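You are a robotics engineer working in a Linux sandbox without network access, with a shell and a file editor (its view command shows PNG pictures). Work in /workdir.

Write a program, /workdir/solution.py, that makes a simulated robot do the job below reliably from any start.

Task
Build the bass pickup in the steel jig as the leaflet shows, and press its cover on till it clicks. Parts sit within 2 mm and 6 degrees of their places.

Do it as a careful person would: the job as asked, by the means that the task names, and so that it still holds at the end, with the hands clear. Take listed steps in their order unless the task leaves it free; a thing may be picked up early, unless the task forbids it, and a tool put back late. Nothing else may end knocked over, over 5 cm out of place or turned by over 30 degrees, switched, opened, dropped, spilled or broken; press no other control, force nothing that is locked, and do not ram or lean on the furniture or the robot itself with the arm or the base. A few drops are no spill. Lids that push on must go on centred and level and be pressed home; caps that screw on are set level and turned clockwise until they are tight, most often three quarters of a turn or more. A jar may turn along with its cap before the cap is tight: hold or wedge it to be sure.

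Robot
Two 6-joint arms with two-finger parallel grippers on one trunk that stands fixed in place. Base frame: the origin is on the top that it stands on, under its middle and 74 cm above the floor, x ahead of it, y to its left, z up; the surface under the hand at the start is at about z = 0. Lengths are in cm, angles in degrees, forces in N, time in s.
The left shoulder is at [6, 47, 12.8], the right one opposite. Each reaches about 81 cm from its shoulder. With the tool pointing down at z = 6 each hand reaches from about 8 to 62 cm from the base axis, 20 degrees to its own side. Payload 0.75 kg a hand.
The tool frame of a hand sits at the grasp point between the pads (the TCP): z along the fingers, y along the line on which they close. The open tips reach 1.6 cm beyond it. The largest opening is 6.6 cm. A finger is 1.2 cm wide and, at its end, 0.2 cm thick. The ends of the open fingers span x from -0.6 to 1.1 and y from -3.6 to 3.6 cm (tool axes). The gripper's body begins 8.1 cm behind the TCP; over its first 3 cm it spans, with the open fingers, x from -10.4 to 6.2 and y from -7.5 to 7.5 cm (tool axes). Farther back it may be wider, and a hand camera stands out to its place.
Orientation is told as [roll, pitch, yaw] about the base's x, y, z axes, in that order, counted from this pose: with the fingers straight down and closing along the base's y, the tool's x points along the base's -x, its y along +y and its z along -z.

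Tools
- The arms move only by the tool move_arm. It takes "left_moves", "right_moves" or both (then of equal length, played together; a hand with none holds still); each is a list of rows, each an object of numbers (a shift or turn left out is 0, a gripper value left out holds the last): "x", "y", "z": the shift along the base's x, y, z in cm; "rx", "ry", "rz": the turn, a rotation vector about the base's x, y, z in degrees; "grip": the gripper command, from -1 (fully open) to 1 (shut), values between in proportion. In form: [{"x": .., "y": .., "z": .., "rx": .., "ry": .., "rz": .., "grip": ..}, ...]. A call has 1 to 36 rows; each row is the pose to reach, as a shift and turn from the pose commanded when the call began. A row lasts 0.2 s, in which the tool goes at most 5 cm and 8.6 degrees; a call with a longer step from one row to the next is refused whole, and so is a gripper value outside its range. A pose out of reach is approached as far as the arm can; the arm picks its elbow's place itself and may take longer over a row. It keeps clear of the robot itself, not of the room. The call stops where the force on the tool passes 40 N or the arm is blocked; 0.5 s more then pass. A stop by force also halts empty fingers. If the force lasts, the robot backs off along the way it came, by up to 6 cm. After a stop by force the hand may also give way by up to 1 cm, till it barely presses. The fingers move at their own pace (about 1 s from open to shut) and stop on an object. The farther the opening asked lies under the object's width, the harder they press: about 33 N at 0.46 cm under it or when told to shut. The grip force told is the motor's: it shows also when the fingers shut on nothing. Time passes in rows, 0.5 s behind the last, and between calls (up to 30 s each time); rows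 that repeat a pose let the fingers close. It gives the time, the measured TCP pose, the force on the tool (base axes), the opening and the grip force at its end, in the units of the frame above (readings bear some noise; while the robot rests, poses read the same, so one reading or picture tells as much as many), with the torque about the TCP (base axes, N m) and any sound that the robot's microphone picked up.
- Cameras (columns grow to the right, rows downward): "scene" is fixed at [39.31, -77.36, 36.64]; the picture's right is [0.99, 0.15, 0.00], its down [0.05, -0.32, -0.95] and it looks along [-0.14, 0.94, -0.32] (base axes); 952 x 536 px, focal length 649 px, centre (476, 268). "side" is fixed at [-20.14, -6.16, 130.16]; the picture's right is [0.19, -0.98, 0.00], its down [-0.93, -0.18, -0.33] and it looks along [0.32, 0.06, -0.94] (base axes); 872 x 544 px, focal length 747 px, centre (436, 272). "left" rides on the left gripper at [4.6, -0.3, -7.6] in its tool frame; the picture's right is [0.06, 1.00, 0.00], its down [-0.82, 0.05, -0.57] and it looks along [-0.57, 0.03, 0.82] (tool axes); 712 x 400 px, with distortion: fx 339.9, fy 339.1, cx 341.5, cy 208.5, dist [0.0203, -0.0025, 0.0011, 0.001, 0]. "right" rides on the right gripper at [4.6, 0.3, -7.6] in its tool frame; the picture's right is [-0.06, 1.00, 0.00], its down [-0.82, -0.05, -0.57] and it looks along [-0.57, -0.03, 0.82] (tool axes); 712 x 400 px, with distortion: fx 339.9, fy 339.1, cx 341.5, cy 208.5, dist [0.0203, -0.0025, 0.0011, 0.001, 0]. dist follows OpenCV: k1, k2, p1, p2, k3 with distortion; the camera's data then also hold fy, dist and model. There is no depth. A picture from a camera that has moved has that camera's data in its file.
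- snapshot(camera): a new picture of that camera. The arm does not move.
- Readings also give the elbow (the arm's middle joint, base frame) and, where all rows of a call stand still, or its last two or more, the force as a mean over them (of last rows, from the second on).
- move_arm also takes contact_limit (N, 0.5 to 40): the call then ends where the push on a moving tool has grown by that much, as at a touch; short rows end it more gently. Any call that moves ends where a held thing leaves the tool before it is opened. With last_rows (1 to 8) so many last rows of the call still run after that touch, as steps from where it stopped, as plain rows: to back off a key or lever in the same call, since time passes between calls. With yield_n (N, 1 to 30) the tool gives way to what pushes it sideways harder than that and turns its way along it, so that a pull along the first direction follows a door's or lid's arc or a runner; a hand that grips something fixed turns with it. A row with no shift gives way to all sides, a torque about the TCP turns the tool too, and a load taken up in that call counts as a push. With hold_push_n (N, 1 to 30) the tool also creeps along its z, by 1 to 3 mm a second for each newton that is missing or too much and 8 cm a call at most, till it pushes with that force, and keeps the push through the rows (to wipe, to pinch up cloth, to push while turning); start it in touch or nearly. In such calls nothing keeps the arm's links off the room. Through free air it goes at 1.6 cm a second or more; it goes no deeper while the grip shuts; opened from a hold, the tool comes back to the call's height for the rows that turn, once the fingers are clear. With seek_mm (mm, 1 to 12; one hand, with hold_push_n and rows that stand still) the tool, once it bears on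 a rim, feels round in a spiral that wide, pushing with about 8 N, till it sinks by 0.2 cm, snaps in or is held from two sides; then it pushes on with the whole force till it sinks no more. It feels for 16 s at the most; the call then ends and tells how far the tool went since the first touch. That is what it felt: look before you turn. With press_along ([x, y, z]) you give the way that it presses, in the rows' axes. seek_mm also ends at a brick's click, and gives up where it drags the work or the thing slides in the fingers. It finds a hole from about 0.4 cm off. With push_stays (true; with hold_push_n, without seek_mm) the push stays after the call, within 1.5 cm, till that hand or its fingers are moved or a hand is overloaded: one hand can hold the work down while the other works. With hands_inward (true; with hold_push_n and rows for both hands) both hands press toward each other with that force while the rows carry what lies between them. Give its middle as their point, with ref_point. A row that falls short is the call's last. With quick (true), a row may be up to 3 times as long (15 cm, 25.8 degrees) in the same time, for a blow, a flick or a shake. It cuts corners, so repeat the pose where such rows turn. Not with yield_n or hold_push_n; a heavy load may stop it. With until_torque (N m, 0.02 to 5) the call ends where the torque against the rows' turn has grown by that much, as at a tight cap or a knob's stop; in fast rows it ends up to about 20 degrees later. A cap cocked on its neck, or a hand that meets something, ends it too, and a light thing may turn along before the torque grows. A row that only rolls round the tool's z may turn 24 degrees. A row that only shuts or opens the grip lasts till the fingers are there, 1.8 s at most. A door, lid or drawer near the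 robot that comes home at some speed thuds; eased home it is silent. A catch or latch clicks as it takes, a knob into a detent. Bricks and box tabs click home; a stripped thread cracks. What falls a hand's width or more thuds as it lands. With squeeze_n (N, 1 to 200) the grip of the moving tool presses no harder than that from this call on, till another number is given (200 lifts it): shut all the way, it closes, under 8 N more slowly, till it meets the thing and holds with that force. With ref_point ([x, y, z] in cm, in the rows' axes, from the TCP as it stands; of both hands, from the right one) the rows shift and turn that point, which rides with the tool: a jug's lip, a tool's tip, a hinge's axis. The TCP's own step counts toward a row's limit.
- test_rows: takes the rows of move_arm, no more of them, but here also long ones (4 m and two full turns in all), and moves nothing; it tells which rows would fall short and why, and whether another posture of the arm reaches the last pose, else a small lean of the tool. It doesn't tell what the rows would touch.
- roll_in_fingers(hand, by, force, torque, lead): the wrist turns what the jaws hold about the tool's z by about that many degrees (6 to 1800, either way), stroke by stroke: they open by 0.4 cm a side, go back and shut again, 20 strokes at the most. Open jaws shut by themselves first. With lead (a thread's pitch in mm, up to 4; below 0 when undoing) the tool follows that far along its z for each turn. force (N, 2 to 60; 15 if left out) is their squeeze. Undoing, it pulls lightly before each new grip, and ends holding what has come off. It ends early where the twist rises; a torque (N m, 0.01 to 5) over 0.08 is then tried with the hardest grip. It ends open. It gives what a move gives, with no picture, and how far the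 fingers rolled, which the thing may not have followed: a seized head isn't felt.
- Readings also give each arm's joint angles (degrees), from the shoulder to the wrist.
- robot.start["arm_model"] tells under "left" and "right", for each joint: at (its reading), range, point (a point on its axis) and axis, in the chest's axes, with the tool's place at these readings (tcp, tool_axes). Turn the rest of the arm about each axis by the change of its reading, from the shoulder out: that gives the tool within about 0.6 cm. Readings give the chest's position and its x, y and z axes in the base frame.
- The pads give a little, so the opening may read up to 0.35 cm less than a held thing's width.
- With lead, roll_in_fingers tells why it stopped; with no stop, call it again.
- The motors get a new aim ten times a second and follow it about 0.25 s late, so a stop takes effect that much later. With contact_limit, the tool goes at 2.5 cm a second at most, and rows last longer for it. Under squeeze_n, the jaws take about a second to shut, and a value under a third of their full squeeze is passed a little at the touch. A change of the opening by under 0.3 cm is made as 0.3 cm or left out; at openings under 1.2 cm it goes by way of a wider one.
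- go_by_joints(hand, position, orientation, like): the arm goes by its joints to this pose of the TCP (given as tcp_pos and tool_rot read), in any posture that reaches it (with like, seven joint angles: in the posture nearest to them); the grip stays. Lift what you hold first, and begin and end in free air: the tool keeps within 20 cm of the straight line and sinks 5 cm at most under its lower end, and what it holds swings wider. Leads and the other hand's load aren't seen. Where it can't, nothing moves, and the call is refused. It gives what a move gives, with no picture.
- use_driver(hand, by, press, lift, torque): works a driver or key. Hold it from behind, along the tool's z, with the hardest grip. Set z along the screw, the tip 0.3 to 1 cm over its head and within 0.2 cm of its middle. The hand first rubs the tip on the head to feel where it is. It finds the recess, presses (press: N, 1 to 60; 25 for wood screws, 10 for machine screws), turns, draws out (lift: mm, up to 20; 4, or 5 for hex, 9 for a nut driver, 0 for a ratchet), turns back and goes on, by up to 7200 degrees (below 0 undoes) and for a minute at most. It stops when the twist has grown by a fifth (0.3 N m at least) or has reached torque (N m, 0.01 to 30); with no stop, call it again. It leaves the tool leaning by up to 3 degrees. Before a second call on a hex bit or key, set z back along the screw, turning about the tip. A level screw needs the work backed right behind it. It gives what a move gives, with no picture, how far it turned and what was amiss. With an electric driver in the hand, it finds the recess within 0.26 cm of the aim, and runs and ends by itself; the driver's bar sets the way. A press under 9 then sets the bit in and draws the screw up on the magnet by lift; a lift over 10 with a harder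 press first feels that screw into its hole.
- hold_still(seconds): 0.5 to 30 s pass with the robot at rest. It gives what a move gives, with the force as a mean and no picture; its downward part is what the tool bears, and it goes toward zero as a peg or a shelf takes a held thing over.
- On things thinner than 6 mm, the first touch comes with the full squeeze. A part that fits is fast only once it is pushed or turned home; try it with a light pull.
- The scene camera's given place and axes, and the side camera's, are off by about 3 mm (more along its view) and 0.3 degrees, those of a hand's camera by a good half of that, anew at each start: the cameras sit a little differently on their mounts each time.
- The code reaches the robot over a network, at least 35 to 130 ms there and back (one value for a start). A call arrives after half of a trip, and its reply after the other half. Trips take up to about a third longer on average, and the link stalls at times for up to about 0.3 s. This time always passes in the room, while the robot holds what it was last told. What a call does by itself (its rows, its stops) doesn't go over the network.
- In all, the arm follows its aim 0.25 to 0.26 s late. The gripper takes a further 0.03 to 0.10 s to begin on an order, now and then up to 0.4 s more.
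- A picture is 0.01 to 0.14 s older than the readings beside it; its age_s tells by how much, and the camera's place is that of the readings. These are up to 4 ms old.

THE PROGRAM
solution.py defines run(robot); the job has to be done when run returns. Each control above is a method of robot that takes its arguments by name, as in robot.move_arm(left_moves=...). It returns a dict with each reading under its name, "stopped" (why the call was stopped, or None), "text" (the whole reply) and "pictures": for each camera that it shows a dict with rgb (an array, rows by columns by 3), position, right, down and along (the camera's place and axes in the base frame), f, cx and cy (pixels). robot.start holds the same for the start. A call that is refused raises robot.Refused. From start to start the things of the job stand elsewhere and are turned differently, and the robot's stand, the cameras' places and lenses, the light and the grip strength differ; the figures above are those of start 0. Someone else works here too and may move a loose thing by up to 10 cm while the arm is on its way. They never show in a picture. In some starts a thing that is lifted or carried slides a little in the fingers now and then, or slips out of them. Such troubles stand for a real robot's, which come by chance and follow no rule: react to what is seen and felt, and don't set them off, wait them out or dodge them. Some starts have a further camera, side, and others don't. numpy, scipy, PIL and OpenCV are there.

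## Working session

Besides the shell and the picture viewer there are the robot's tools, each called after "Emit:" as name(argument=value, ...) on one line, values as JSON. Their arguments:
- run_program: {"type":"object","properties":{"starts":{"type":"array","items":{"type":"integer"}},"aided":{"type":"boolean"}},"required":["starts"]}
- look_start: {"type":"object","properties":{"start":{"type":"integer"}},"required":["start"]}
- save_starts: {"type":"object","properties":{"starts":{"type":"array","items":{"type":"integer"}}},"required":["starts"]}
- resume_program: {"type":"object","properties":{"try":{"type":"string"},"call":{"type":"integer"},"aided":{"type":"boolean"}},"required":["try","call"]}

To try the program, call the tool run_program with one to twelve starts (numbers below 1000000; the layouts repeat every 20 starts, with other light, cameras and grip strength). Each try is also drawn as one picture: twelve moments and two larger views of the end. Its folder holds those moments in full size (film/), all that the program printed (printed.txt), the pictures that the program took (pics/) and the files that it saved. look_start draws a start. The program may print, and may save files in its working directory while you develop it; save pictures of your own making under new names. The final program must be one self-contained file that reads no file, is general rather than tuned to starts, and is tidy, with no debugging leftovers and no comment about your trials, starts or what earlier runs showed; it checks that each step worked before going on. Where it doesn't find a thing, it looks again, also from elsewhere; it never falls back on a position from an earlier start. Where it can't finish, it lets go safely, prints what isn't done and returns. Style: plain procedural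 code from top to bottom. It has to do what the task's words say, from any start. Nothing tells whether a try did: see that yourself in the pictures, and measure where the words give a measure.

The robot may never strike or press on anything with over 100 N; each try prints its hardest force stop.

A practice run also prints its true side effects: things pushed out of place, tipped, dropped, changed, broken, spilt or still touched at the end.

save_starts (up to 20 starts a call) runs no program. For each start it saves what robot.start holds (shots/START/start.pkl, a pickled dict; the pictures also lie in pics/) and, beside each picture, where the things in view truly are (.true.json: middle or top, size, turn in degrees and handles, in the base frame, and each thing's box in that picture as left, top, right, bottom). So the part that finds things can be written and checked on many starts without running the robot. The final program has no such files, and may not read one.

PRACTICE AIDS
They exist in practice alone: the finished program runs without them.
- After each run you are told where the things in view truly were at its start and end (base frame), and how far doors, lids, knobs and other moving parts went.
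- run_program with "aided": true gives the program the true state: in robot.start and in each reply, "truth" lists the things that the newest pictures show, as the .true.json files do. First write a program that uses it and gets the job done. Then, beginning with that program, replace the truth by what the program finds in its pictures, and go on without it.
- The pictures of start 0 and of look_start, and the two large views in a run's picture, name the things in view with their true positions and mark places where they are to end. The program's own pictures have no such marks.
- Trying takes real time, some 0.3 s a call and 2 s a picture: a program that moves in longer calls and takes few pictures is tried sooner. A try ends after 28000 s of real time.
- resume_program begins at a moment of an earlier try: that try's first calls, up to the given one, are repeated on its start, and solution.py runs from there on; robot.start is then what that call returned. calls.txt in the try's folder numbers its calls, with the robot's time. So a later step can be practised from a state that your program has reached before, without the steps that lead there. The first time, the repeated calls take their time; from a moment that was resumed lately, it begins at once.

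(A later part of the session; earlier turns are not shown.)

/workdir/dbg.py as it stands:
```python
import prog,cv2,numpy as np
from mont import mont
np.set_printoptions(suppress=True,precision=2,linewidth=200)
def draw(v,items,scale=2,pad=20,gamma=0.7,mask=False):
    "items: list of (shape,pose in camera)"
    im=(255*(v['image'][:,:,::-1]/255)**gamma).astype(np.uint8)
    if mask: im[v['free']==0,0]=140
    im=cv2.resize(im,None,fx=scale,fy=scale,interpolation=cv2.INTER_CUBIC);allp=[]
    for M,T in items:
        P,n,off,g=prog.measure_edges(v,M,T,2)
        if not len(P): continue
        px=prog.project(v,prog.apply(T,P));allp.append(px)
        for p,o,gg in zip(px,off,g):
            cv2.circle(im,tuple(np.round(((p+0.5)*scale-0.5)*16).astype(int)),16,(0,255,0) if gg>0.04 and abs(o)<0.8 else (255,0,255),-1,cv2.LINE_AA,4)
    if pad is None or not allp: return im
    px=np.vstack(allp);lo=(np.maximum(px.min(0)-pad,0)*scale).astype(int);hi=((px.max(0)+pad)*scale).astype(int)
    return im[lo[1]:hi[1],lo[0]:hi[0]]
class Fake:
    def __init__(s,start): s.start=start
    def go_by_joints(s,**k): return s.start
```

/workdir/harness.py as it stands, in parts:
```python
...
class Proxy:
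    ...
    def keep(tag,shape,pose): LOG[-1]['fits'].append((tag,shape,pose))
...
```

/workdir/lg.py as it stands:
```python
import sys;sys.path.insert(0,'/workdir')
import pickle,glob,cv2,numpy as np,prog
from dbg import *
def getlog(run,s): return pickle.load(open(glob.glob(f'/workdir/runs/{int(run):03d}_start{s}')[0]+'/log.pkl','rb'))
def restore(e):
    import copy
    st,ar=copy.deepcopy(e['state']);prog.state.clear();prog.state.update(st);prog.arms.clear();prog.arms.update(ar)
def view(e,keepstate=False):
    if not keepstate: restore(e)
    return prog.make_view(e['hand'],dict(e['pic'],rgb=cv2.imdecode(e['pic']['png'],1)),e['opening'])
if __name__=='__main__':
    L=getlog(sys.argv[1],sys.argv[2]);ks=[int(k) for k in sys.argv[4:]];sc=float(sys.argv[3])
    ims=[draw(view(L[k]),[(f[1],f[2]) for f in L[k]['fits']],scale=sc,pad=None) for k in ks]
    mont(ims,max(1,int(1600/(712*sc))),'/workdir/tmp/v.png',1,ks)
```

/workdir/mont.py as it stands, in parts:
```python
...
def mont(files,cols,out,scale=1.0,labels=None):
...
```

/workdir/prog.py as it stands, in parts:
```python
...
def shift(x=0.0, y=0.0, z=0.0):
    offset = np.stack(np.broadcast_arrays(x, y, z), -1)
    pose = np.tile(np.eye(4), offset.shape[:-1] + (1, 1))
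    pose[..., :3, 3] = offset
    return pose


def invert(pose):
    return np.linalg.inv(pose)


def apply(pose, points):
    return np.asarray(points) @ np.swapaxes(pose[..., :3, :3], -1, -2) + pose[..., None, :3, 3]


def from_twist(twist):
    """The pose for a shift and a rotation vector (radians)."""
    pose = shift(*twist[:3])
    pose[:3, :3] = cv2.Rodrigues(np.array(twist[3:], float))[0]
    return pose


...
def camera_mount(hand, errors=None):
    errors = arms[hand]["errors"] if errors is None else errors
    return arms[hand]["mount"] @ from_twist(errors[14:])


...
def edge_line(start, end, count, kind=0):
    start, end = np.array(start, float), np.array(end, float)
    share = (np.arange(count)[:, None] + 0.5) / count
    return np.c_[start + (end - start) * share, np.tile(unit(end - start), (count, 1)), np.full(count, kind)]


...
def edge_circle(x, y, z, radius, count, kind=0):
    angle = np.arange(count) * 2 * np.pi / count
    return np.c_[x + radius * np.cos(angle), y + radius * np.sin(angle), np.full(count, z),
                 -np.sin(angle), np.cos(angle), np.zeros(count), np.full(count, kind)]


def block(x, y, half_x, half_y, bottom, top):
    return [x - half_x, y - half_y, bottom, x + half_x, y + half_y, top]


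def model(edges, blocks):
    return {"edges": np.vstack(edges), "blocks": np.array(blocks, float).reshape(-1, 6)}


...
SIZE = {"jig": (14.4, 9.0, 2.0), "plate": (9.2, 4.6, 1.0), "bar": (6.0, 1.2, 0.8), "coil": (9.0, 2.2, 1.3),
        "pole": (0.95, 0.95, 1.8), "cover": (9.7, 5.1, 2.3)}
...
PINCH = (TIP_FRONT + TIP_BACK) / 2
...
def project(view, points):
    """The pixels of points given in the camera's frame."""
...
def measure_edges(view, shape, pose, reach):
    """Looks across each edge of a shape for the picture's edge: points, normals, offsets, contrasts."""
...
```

View /workdir/tmp/v.png

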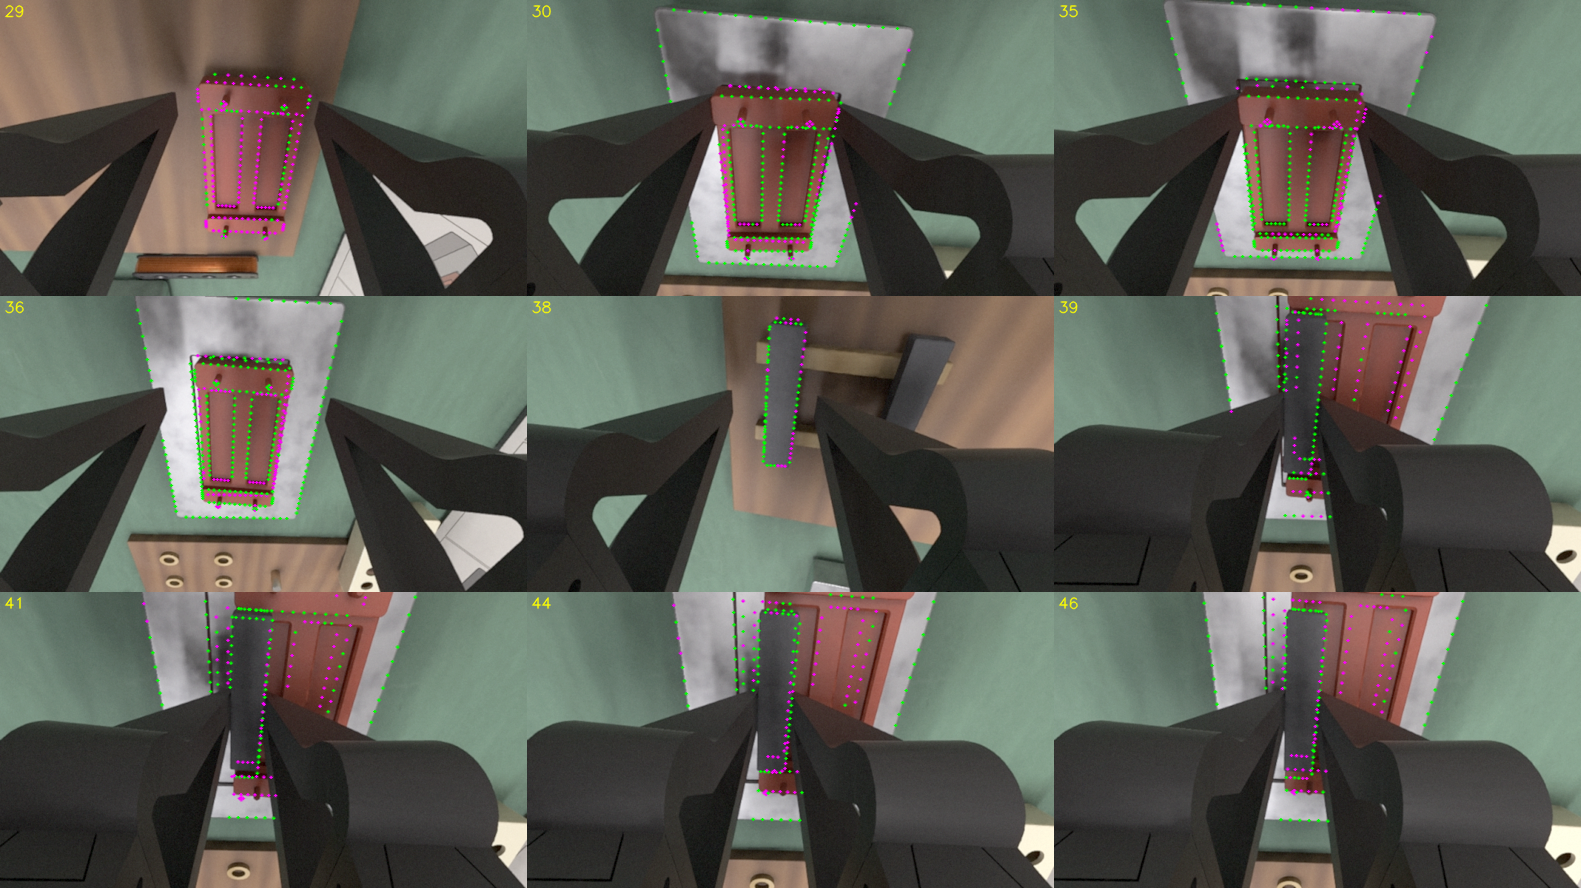

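```bash
cd /workdir; cat > tmp/a.py <<'E'
import sys;sys.path.insert(0,'/workdir')
from lg import *
def crop(run,s,k,x0,y0,x1,y1,sc,g=0.7):
    L=getlog(run,s);im=cv2.imdecode(L[k]['pic']['png'],1)[y0:y1,x0:x1,::-1]
    return cv2.resize((255*(im/255.)**g).astype(np.uint8),None,fx=sc,fy=sc,interpolation=cv2.INTER_CUBIC)
mont([crop(21,0,35,230,90,450,370,3.5),crop(21,9,26,250,60,470,340,3.5)],2,'tmp/v.png')
E
python3 tmp/a.py
```

```text
(no output)
```

View /workdir/tmp/v.png

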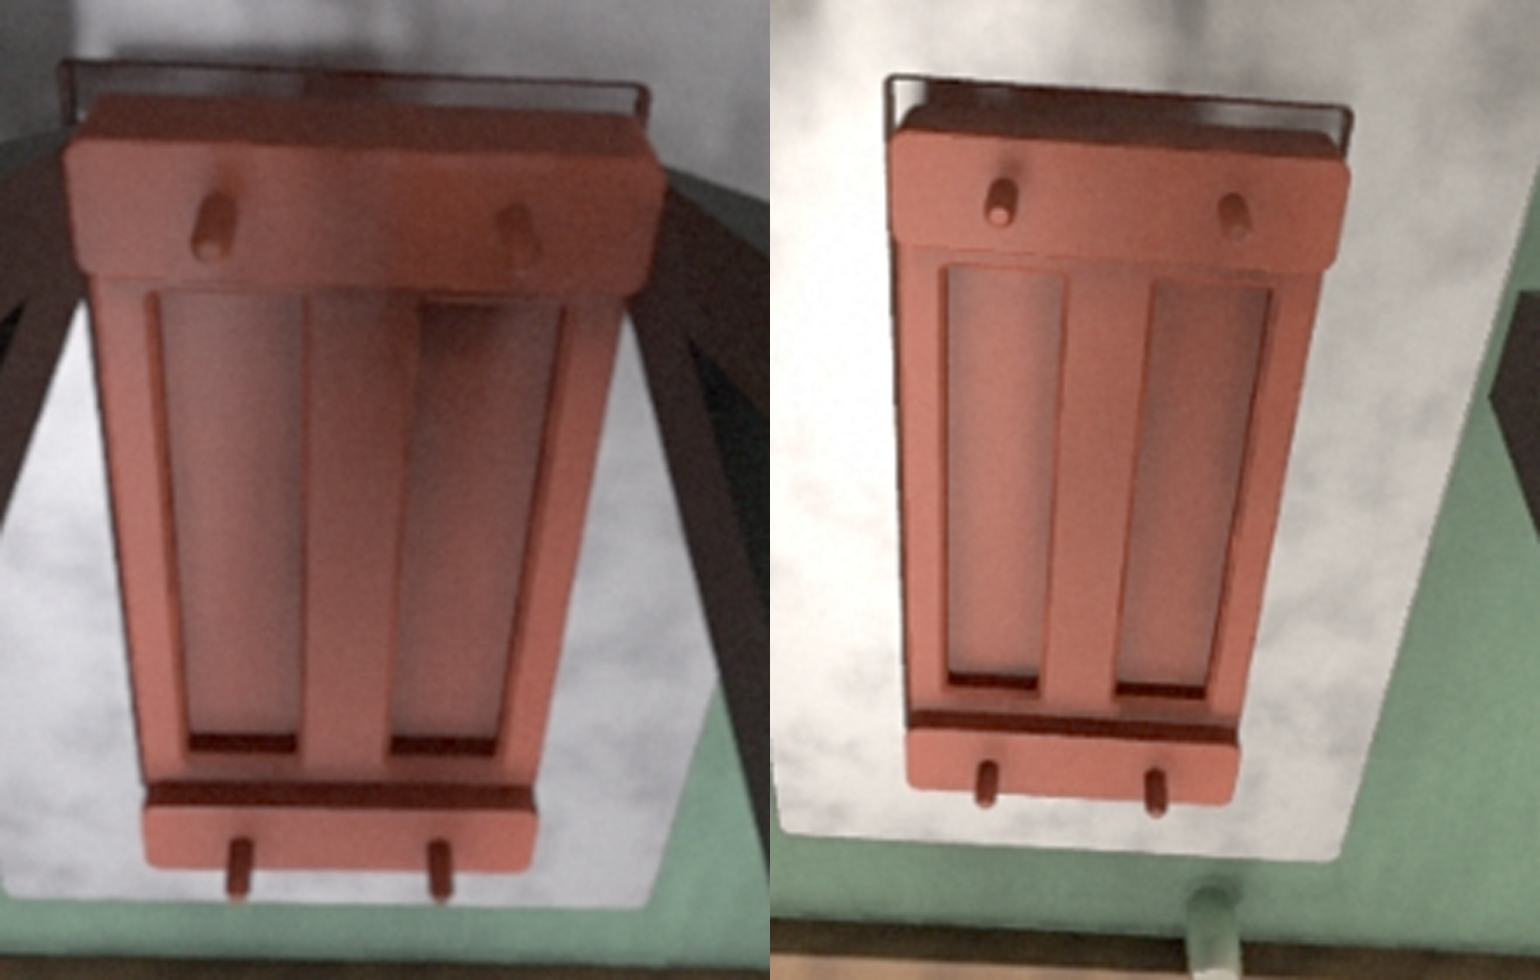

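```bash
cd /workdir; cat > ba.py <<'E'
"bundle adjustment of shape parameters"
import sys;sys.path.insert(0,'/workdir')
from lg import *
from prog import *
def gather(specs,kind,tags=('again','held','insp')):
    out=[]
    for run,s in specs:
        L=getlog(run,s);last=None
        for k,e in enumerate(L):
            for tag,shape,pose in e['fits']:
                if tag in tags and e.get('kind',None) in (None,kind) and np.allclose(shape['blocks'].max(0)[3:5]*2,SIZE[kind][:2],atol=0.15):
                    if last is not None and np.linalg.norm(pose[:3,3]-last[:3,3])<0.05 and tag=='held': continue
                    last=pose;out.append([view(e),pose,'%s/%s/%d%s'%(run,s,k,tag[0])])
    return out
def bundle(data,fn,p,free,reaches=(4,3,2.5,2,2,2),show=True):
    p=dict(p);nf=len(free)
    def mk(p):
        G,blocks=fn(**p);lab=np.concatenate([np.full(len(g),i) for i,g in enumerate(G.values())])
        M=model(list(G.values()),blocks);return M,lab,list(G)
    for reach in reaches:
        M,lab,names=mk(p);D=np.array([(mk(dict(p,**{f:p[f]+1e-3}))[0]['edges'][:,:3]-M['edges'][:,:3])/1e-3 for f in free]).reshape(nf,len(lab),3)
        index={tuple(np.round(e,5)):i for i,e in enumerate(M['edges'][:,:3])}
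        rows=[]
        for d in data:
            v,pose=d[:2];P,n,off,g=measure_edges(v,M,pose,reach);idx=np.array([index[tuple(np.round(e,5))] for e in P],int)
            seen=apply(pose,P);pull=n*v['focal']/seen[:,2:];pull=np.c_[pull,-(pull*seen[:,:2]).sum(1)/seen[:,2]]@pose[:3,:3]
            rows.append((np.c_[pull,np.cross(P,pull)],np.einsum('fnk,nk->nf',D[:,idx],pull),off,g,lab[idx]))
        dp=np.zeros(nf);dv=[np.zeros(6) for _ in data]
        for scale in (0.5*reach,0.3*reach,0.5):
            H=np.eye(nf)*30.;b=np.zeros(nf);keep=[]
            for (A,B,off,g,l),s in zip(rows,dv):
                w=np.minimum(g/0.15,1)/(1+((off-A@s-B@dp)/scale)**2)**2
                Ai=np.linalg.inv((A.T*w)@A+np.diag([9,9,9,400,400,400]));C=(A.T*w)@B
                H+=(B.T*w)@B-C.T@Ai@C;b+=B.T@(w*off)-C.T@Ai@(A.T@(w*off));keep.append((Ai,C,A.T@(w*off)))
            dp=np.linalg.solve(H,b) if nf else dp;dv=[Ai@(a-C@dp) for Ai,C,a in keep]
        for f,x in zip(free,dp): p[f]+=x
        for d,s in zip(data,dv): d[1]=d[1]@from_twist(s)
    if show:
        print({f:round(float(p[f]),3) for f in free})
        r=np.concatenate([off-A@s-B@dp for (A,B,off,g,l),s in zip(rows,dv)]);g=np.concatenate([x[3] for x in rows]);l=np.concatenate([x[4] for x in rows])
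        for i,nm in enumerate(names):
            k=l==i;ok=k&(g>0.04)
            if ok.any(): print('  %-10s n %4d found %.2f good %.2f med %.2f mad %.2f contrast %.2f'%(nm,k.sum(),ok.sum()/k.sum(),(ok&(abs(r)<0.6)).sum()/k.sum(),np.median(r[ok]),1.48*np.median(abs(r[ok]-np.median(r[ok]))),np.median(g[k])))
    return p,mk(p)[0]
E
cat > tmp/b.py <<'E'
import sys;sys.path.insert(0,'/workdir')
from ba import *
def across(u,z,hv,n,kind,y=0):  # line at +-u, running so that kind=1 means the centre side is darker
    return np.vstack([edge_line([s*u,y-s*hv,z],[s*u,y+s*hv,z],n,kind) for s in (1,-1)])
def along(v,z,u0,u1,n,kind,y=0):
    return np.vstack([edge_line([s*u1,y+s*v,z],[s*u0,y+s*v,z],n,kind) for s in (1,-1)])
def plate(top,deck,bu,pu,pv,c,floor,hu,hv,row,pin,ph):
    G=dict(topend=across(hu,top,2.05,10,0),topside=np.vstack([along(hv,top,3.65,4.35,3,0),along(hv,top,-4.35,-3.65,3,0)]),
      topin=across(bu,top,2.05,10,1),footin=across(bu,deck,2.05,10,-1),deck=along(hv,deck,-3.2,3.2,16,0),
      botend=across(hu,0,2.05,10,0),botside=along(hv,0,-4.3,4.3,14,0),
      pend=np.vstack([across(pu,deck-c,0.5,4,1,y*row) for y in (1,-1)]),pside=np.vstack([along(pv,deck-c,-2.8,2.8,12,1,y*row) for y in (1,-1)]),
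      fend=np.vstack([across(pu,floor,0.5,4,-1,y*row) for y in (1,-1)]),fside=np.vstack([along(pv,floor,-2.8,2.8,12,-1,y*row) for y in (1,-1)]),
      pin=np.vstack([edge_circle(x*pin,y*row,ph,0.13,6) for x in (1,-1) for y in (1,-1)]))
    B=[block(0,0,4.6,2.3,0,floor)]+[block(x*(4.6+bu)/2,0,(4.6-bu)/2,2.3,0,top) for x in(1,-1)]+[block(x*(4.6+pu)/2,0,(4.6-pu)/2,2.3,0,deck) for x in(1,-1)]+[block(0,0,4.6,row-pv,0,deck)]+[block(0,y*(2.3+row+pv)/2,4.6,(2.3-row-pv)/2,0,deck) for y in(1,-1)]
    return G,B
data=gather([(21,0),(21,9)],'plate');print([d[2] for d in data])
p=dict(top=1.1,deck=0.7,bu=3.42,pu=3.05,pv=0.65,c=0.08,floor=0.3,hu=4.6,hv=2.3,row=1.175,pin=4.05,ph=1.72)
for d in data: d[1]=d[1]@shift(z=-0.1)
p,M=bundle(data,plate,p,[],(6,5,4,3),False)
p,M=bundle(data,plate,p,['top','deck','bu','pu','pv','c','floor','row','pin','ph'])
p,M=bundle(data,plate,p,['top','deck','bu','pu','pv','c','floor','row','pin','ph'],(2,)*5)
mont([draw(d[0],[(M,d[1])],2.4,12) for d in data[:8]],4,'tmp/v.png')
E
python3 tmp/b.py
```

```text
['21/0/28a', '21/0/29a', '21/0/30h', '21/0/36i', '21/9/22a', '21/9/23a', '21/9/24h', '21/9/26i']
{'top': 1.038, 'deck': 0.65, 'bu': 3.42, 'pu': 3.036, 'pv': 0.629, 'c': 0.071, 'floor': 0.275, 'row': 1.166, 'pin': 4.021, 'ph': 1.65}
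  topend     n  160 found 1.00 good 0.94 med 0.03 mad 0.21 contrast 0.47
  topside    n   87 found 1.00 good 0.86 med 0.19 mad 0.24 contrast 0.47
  topin      n  160 found 0.99 good 0.83 med -0.03 mad 0.24 contrast 0.58
  footin     n   80 found 1.00 good 1.00 med 0.06 mad 0.17 contrast 0.74
  deck       n  253 found 1.00 good 0.91 med -0.10 mad 0.24 contrast 0.64
  botend     n   80 found 1.00 good 0.74 med 0.03 mad 0.43 contrast 0.18
  pend       n  128 found 0.97 good 0.73 med 0.02 mad 0.29 contrast 0.55
  pside      n  384 found 0.79 good 0.24 med 1.77 mad 0.84 contrast 0.31
  fend       n   64 found 1.00 good 1.00 med 0.08 mad 0.19 contrast 0.91
  fside      n  372 found 0.92 good 0.75 med -0.17 mad 0.33 contrast 0.25
  pin        n  192 found 0.96 good 0.45 med 0.26 mad 0.85 contrast 0.31
{'top': 1.036, 'deck': 0.648, 'bu': 3.421, 'pu': 3.036, 'pv': 0.629, 'c': 0.07, 'floor': 0.273, 'row': 1.167, 'pin': 4.019, 'ph': 1.651}
  topend     n  160 found 1.00 good 0.94 med 0.03 mad 0.21 contrast 0.47
  topside    n   87 found 1.00 good 0.89 med 0.18 mad 0.24 contrast 0.47
  topin      n  160 found 0.99 good 0.86 med -0.03 mad 0.25 contrast 0.58
  footin     n   80 found 1.00 good 0.99 med 0.05 mad 0.19 contrast 0.74
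  deck       n  253 found 1.00 good 0.91 med -0.08 mad 0.23 contrast 0.64
  botend     n   80 found 1.00 good 0.74 med -0.00 mad 0.41 contrast 0.18
  pend       n  128 found 0.97 good 0.73 med 0.03 mad 0.29 contrast 0.55
  pside      n  384 found 0.78 good 0.24 med 1.71 mad 0.92 contrast 0.30
  fend       n   64 found 1.00 good 1.00 med 0.08 mad 0.19 contrast 0.92
  fside      n  372 found 0.92 good 0.75 med -0.16 mad 0.34 contrast 0.25
  pin        n  192 found 0.97 good 0.47 med 0.23 mad 0.79 contrast 0.31
```

View /workdir/tmp/v.png

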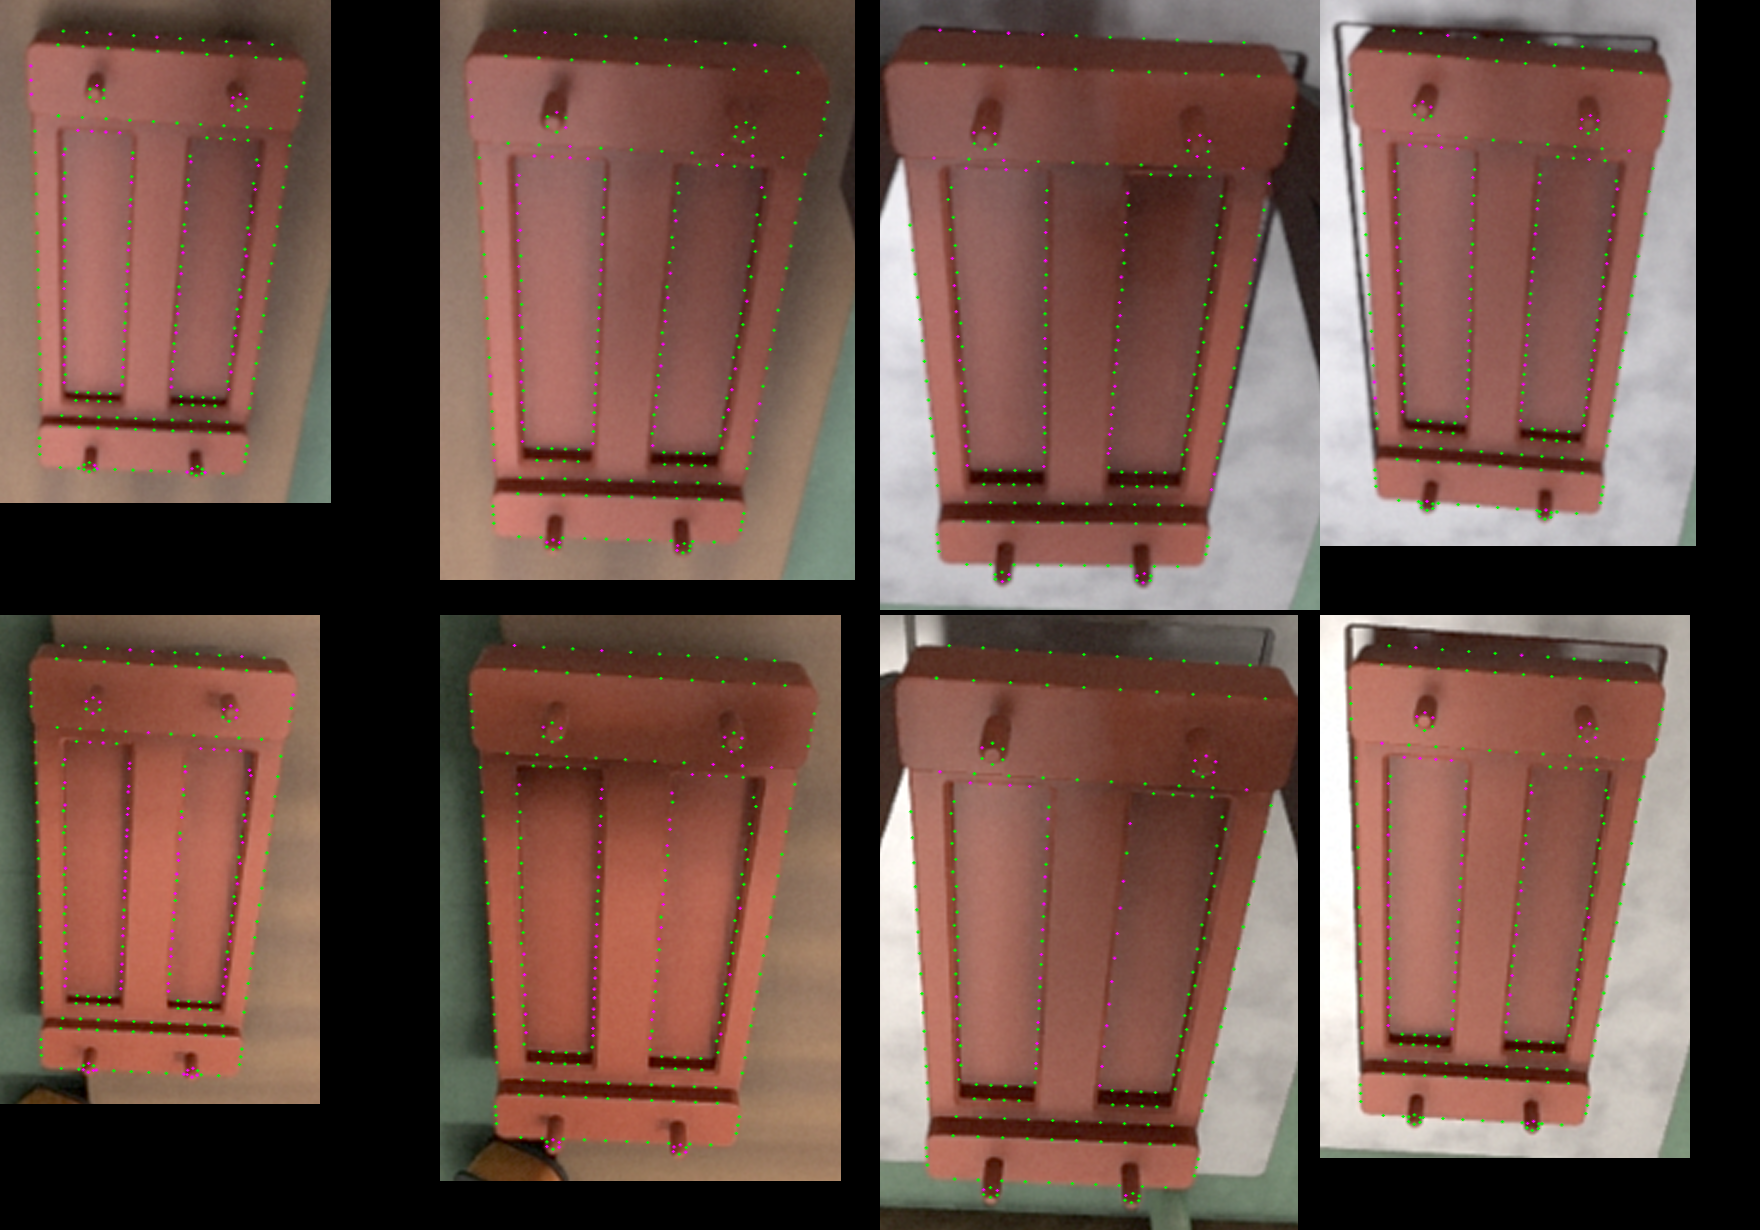

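```bash
cd /workdir; cat > tmp/a.py <<'E'
import sys;sys.path.insert(0,'/workdir')
from lg import *
from prog import *
ims=[];lab=[]
def crop(v,c,r,sc,g=0.55):
    im=cv2.getRectSubPix(v['image'],(2*r,2*r),tuple(map(float,c)))[:,:,::-1]
    return cv2.resize((255*(im/255.)**g).astype(np.uint8),None,fx=sc,fy=sc,interpolation=cv2.INTER_CUBIC)
L=getlog(21,9)
for k in (60,61,71,73,97,99):
    v=view(L[k]);f=L[k]['fits'][0];ims.append(crop(v,project(v,apply(f[2],[[0,0,1.2]]))[0],33,4));lab.append(k)
for k in (62,63,67,69,74,75,79,83,84,88,93,100):
    v=view(L[k]);ims.append(crop(v,project(v,apply(invert(camera_mount(v['hand'])),[PINCH]))[0]+[0,-6],33,4));lab.append(k)
for k in (64,70,80,85,90,96):
    v=view(L[k]);f=L[k]['fits'][-1];ims.append(crop(v,project(v,apply(f[2],[[0,0,1.5]]))[0],33,4));lab.append(k)
mont(ims,6,'tmp/v.png',1,lab)
E
python3 tmp/a.py
```

```text
(no output)
```

View /workdir/tmp/v.png

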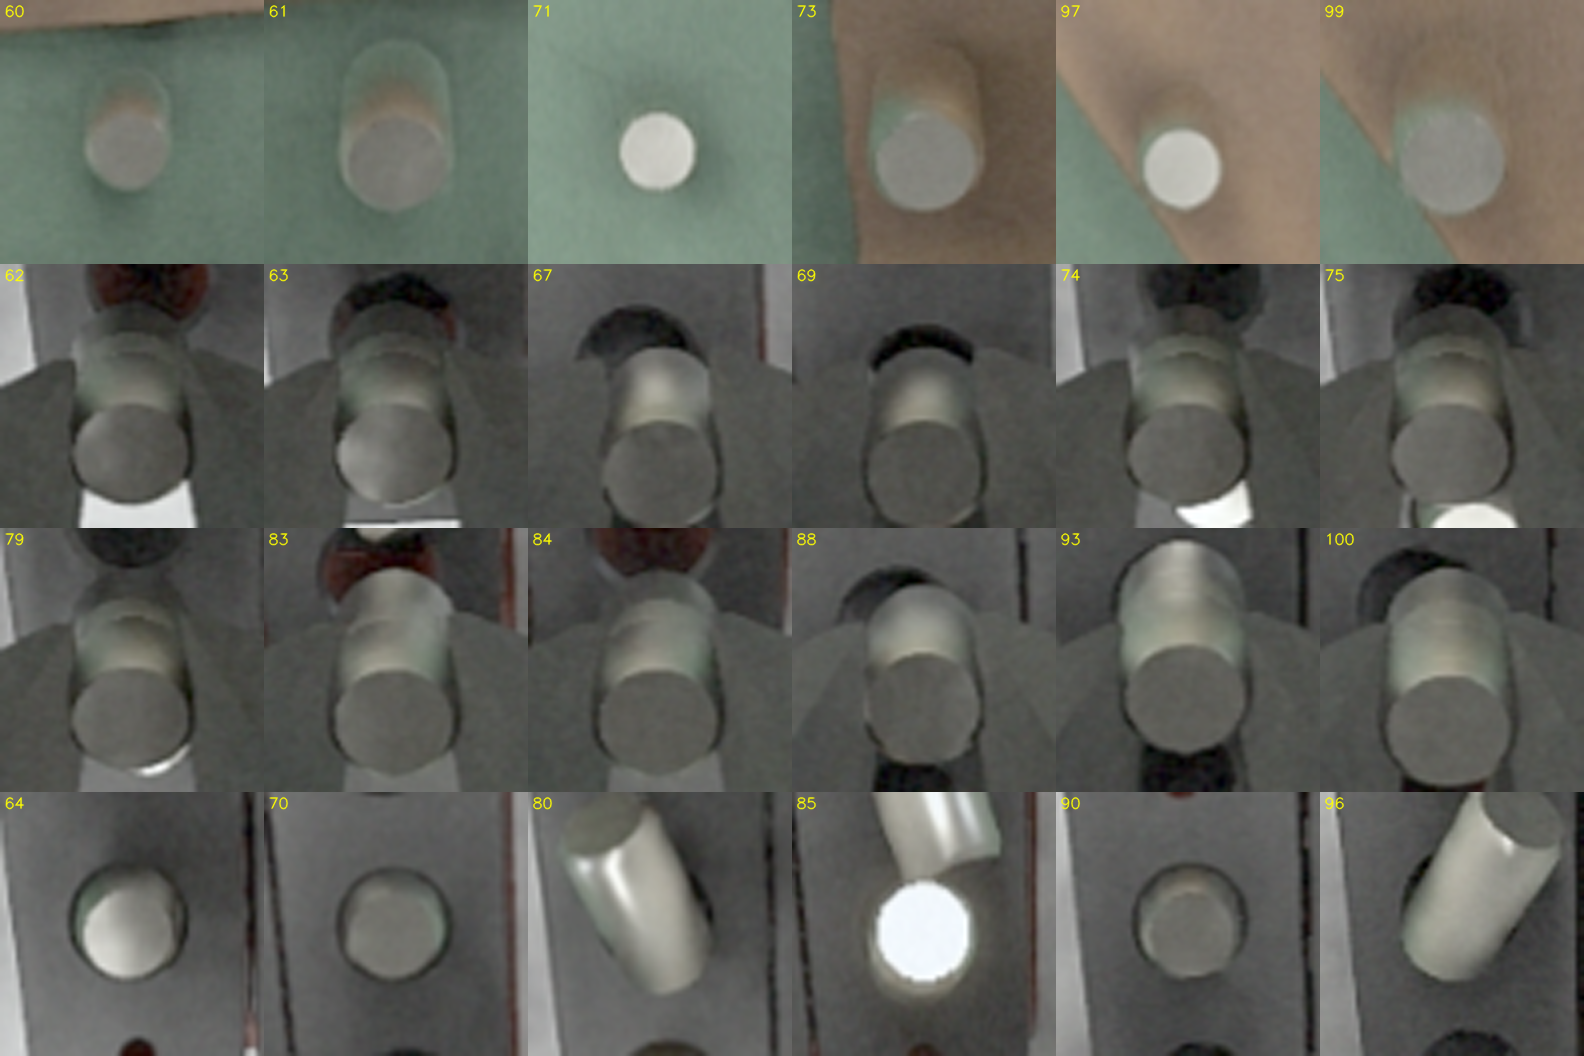

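```bash
cd /workdir; cat > tmp/b.py <<'E'
import sys;sys.path.insert(0,'/workdir')
from ba import *
def across(u,z,hv,n,kind,y=0):
    return np.vstack([edge_line([s*u,y-s*hv,z],[s*u,y+s*hv,z],n,kind) for s in (1,-1)])
def along(v,z,u0,u1,n,kind,y=0):
    return np.vstack([edge_line([s*u1,y+s*v,z],[s*u0,y+s*v,z],n,kind) for s in (1,-1)])
def coil(hu,hv,top,ro,ri,c,pin,rp,pitch,fl,zh):
    X=np.array([-1.5,-.5,.5,1.5])*pitch
    G=dict(end=across(hu,top,0.55,5,0),side=along(hv,top,-3.9,3.9,20,0),botend=across(hu,0,0.55,5,0),botside=along(hv,0,-3.9,3.9,12,0),
      outer=np.vstack([edge_circle(x,0,zh,ro,14,1) for x in X]),pin=np.vstack([edge_circle(x*pin,0,1.3,rp,8,1) for x in (1,-1)]))
    return G,[block(0,0,4.5,1.1,0,1.27)]
data=[d for d in gather([(21,9)],'coil')]+[d for d in gather([(21,0)],'coil') if d[2] in('21/0/79a','21/0/80a','21/0/81h','21/0/83i','21/0/85a','21/0/86a','21/0/87h')];print([d[2] for d in data])
p=dict(hu=4.5,hv=1.1,top=1.27,ro=0.57,ri=0.5,c=0.07,pin=4.05,rp=0.185,pitch=1.8,fl=0.15,zh=1.3)
p,M=bundle(data,coil,p,[],(4,3),False)
p,M=bundle(data,coil,p,['hu','hv','top','ro','pin','rp'],(3,2,2,2,2))
mont([draw(d[0],[(M,d[1])],2.2,12) for d in data[:14]],7,'tmp/v.png')
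def bar(hu,hv,top):
    return dict(end=across(hu,top,0.5,5,0),side=along(hv,top,-2.8,2.8,20,0),botend=across(hu,0,0.5,5,0),botside=along(hv,0,-2.8,2.8,12,0)),[block(0,0,3,.6,0,.8)]
data=gather([(21,9)],'bar',('again','held'))
p,M=bundle(data,bar,dict(hu=3,hv=.6,top=.8),['hv','top'],(3,2,2,2))
E
python3 tmp/b.py
```

```text
['21/9/41a', '21/9/42a', '21/9/43h', '21/9/54i', '21/9/55a', '21/9/56a', '21/9/57h', '21/9/59i', '21/0/79a', '21/0/80a', '21/0/81h', '21/0/83i', '21/0/85a', '21/0/86a', '21/0/87h']
{'hu': 4.501, 'hv': 1.095, 'top': 1.26, 'ro': 0.569, 'pin': 4.045, 'rp': 0.182}
  end        n  119 found 1.00 good 0.97 med 0.06 mad 0.17 contrast 0.52
  side       n  562 found 0.98 good 0.83 med 0.00 mad 0.31 contrast 0.51
  botend     n   33 found 1.00 good 0.88 med -0.16 mad 0.22 contrast 0.57
  botside    n   72 found 1.00 good 0.90 med -0.02 mad 0.28 contrast 0.51
  outer      n  840 found 0.91 good 0.66 med -0.03 mad 0.38 contrast 0.47
  pin        n  237 found 0.92 good 0.71 med -0.06 mad 0.36 contrast 0.87
{'hv': 0.601, 'top': 0.819}
  end        n   60 found 1.00 good 0.92 med -0.00 mad 0.17 contrast 0.29
  side       n  204 found 1.00 good 0.82 med -0.01 mad 0.38 contrast 0.35
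  botend     n   30 found 1.00 good 0.97 med 0.02 mad 0.26 contrast 0.29
  botside    n   60 found 1.00 good 0.80 med 0.08 mad 0.38 contrast 0.41
```

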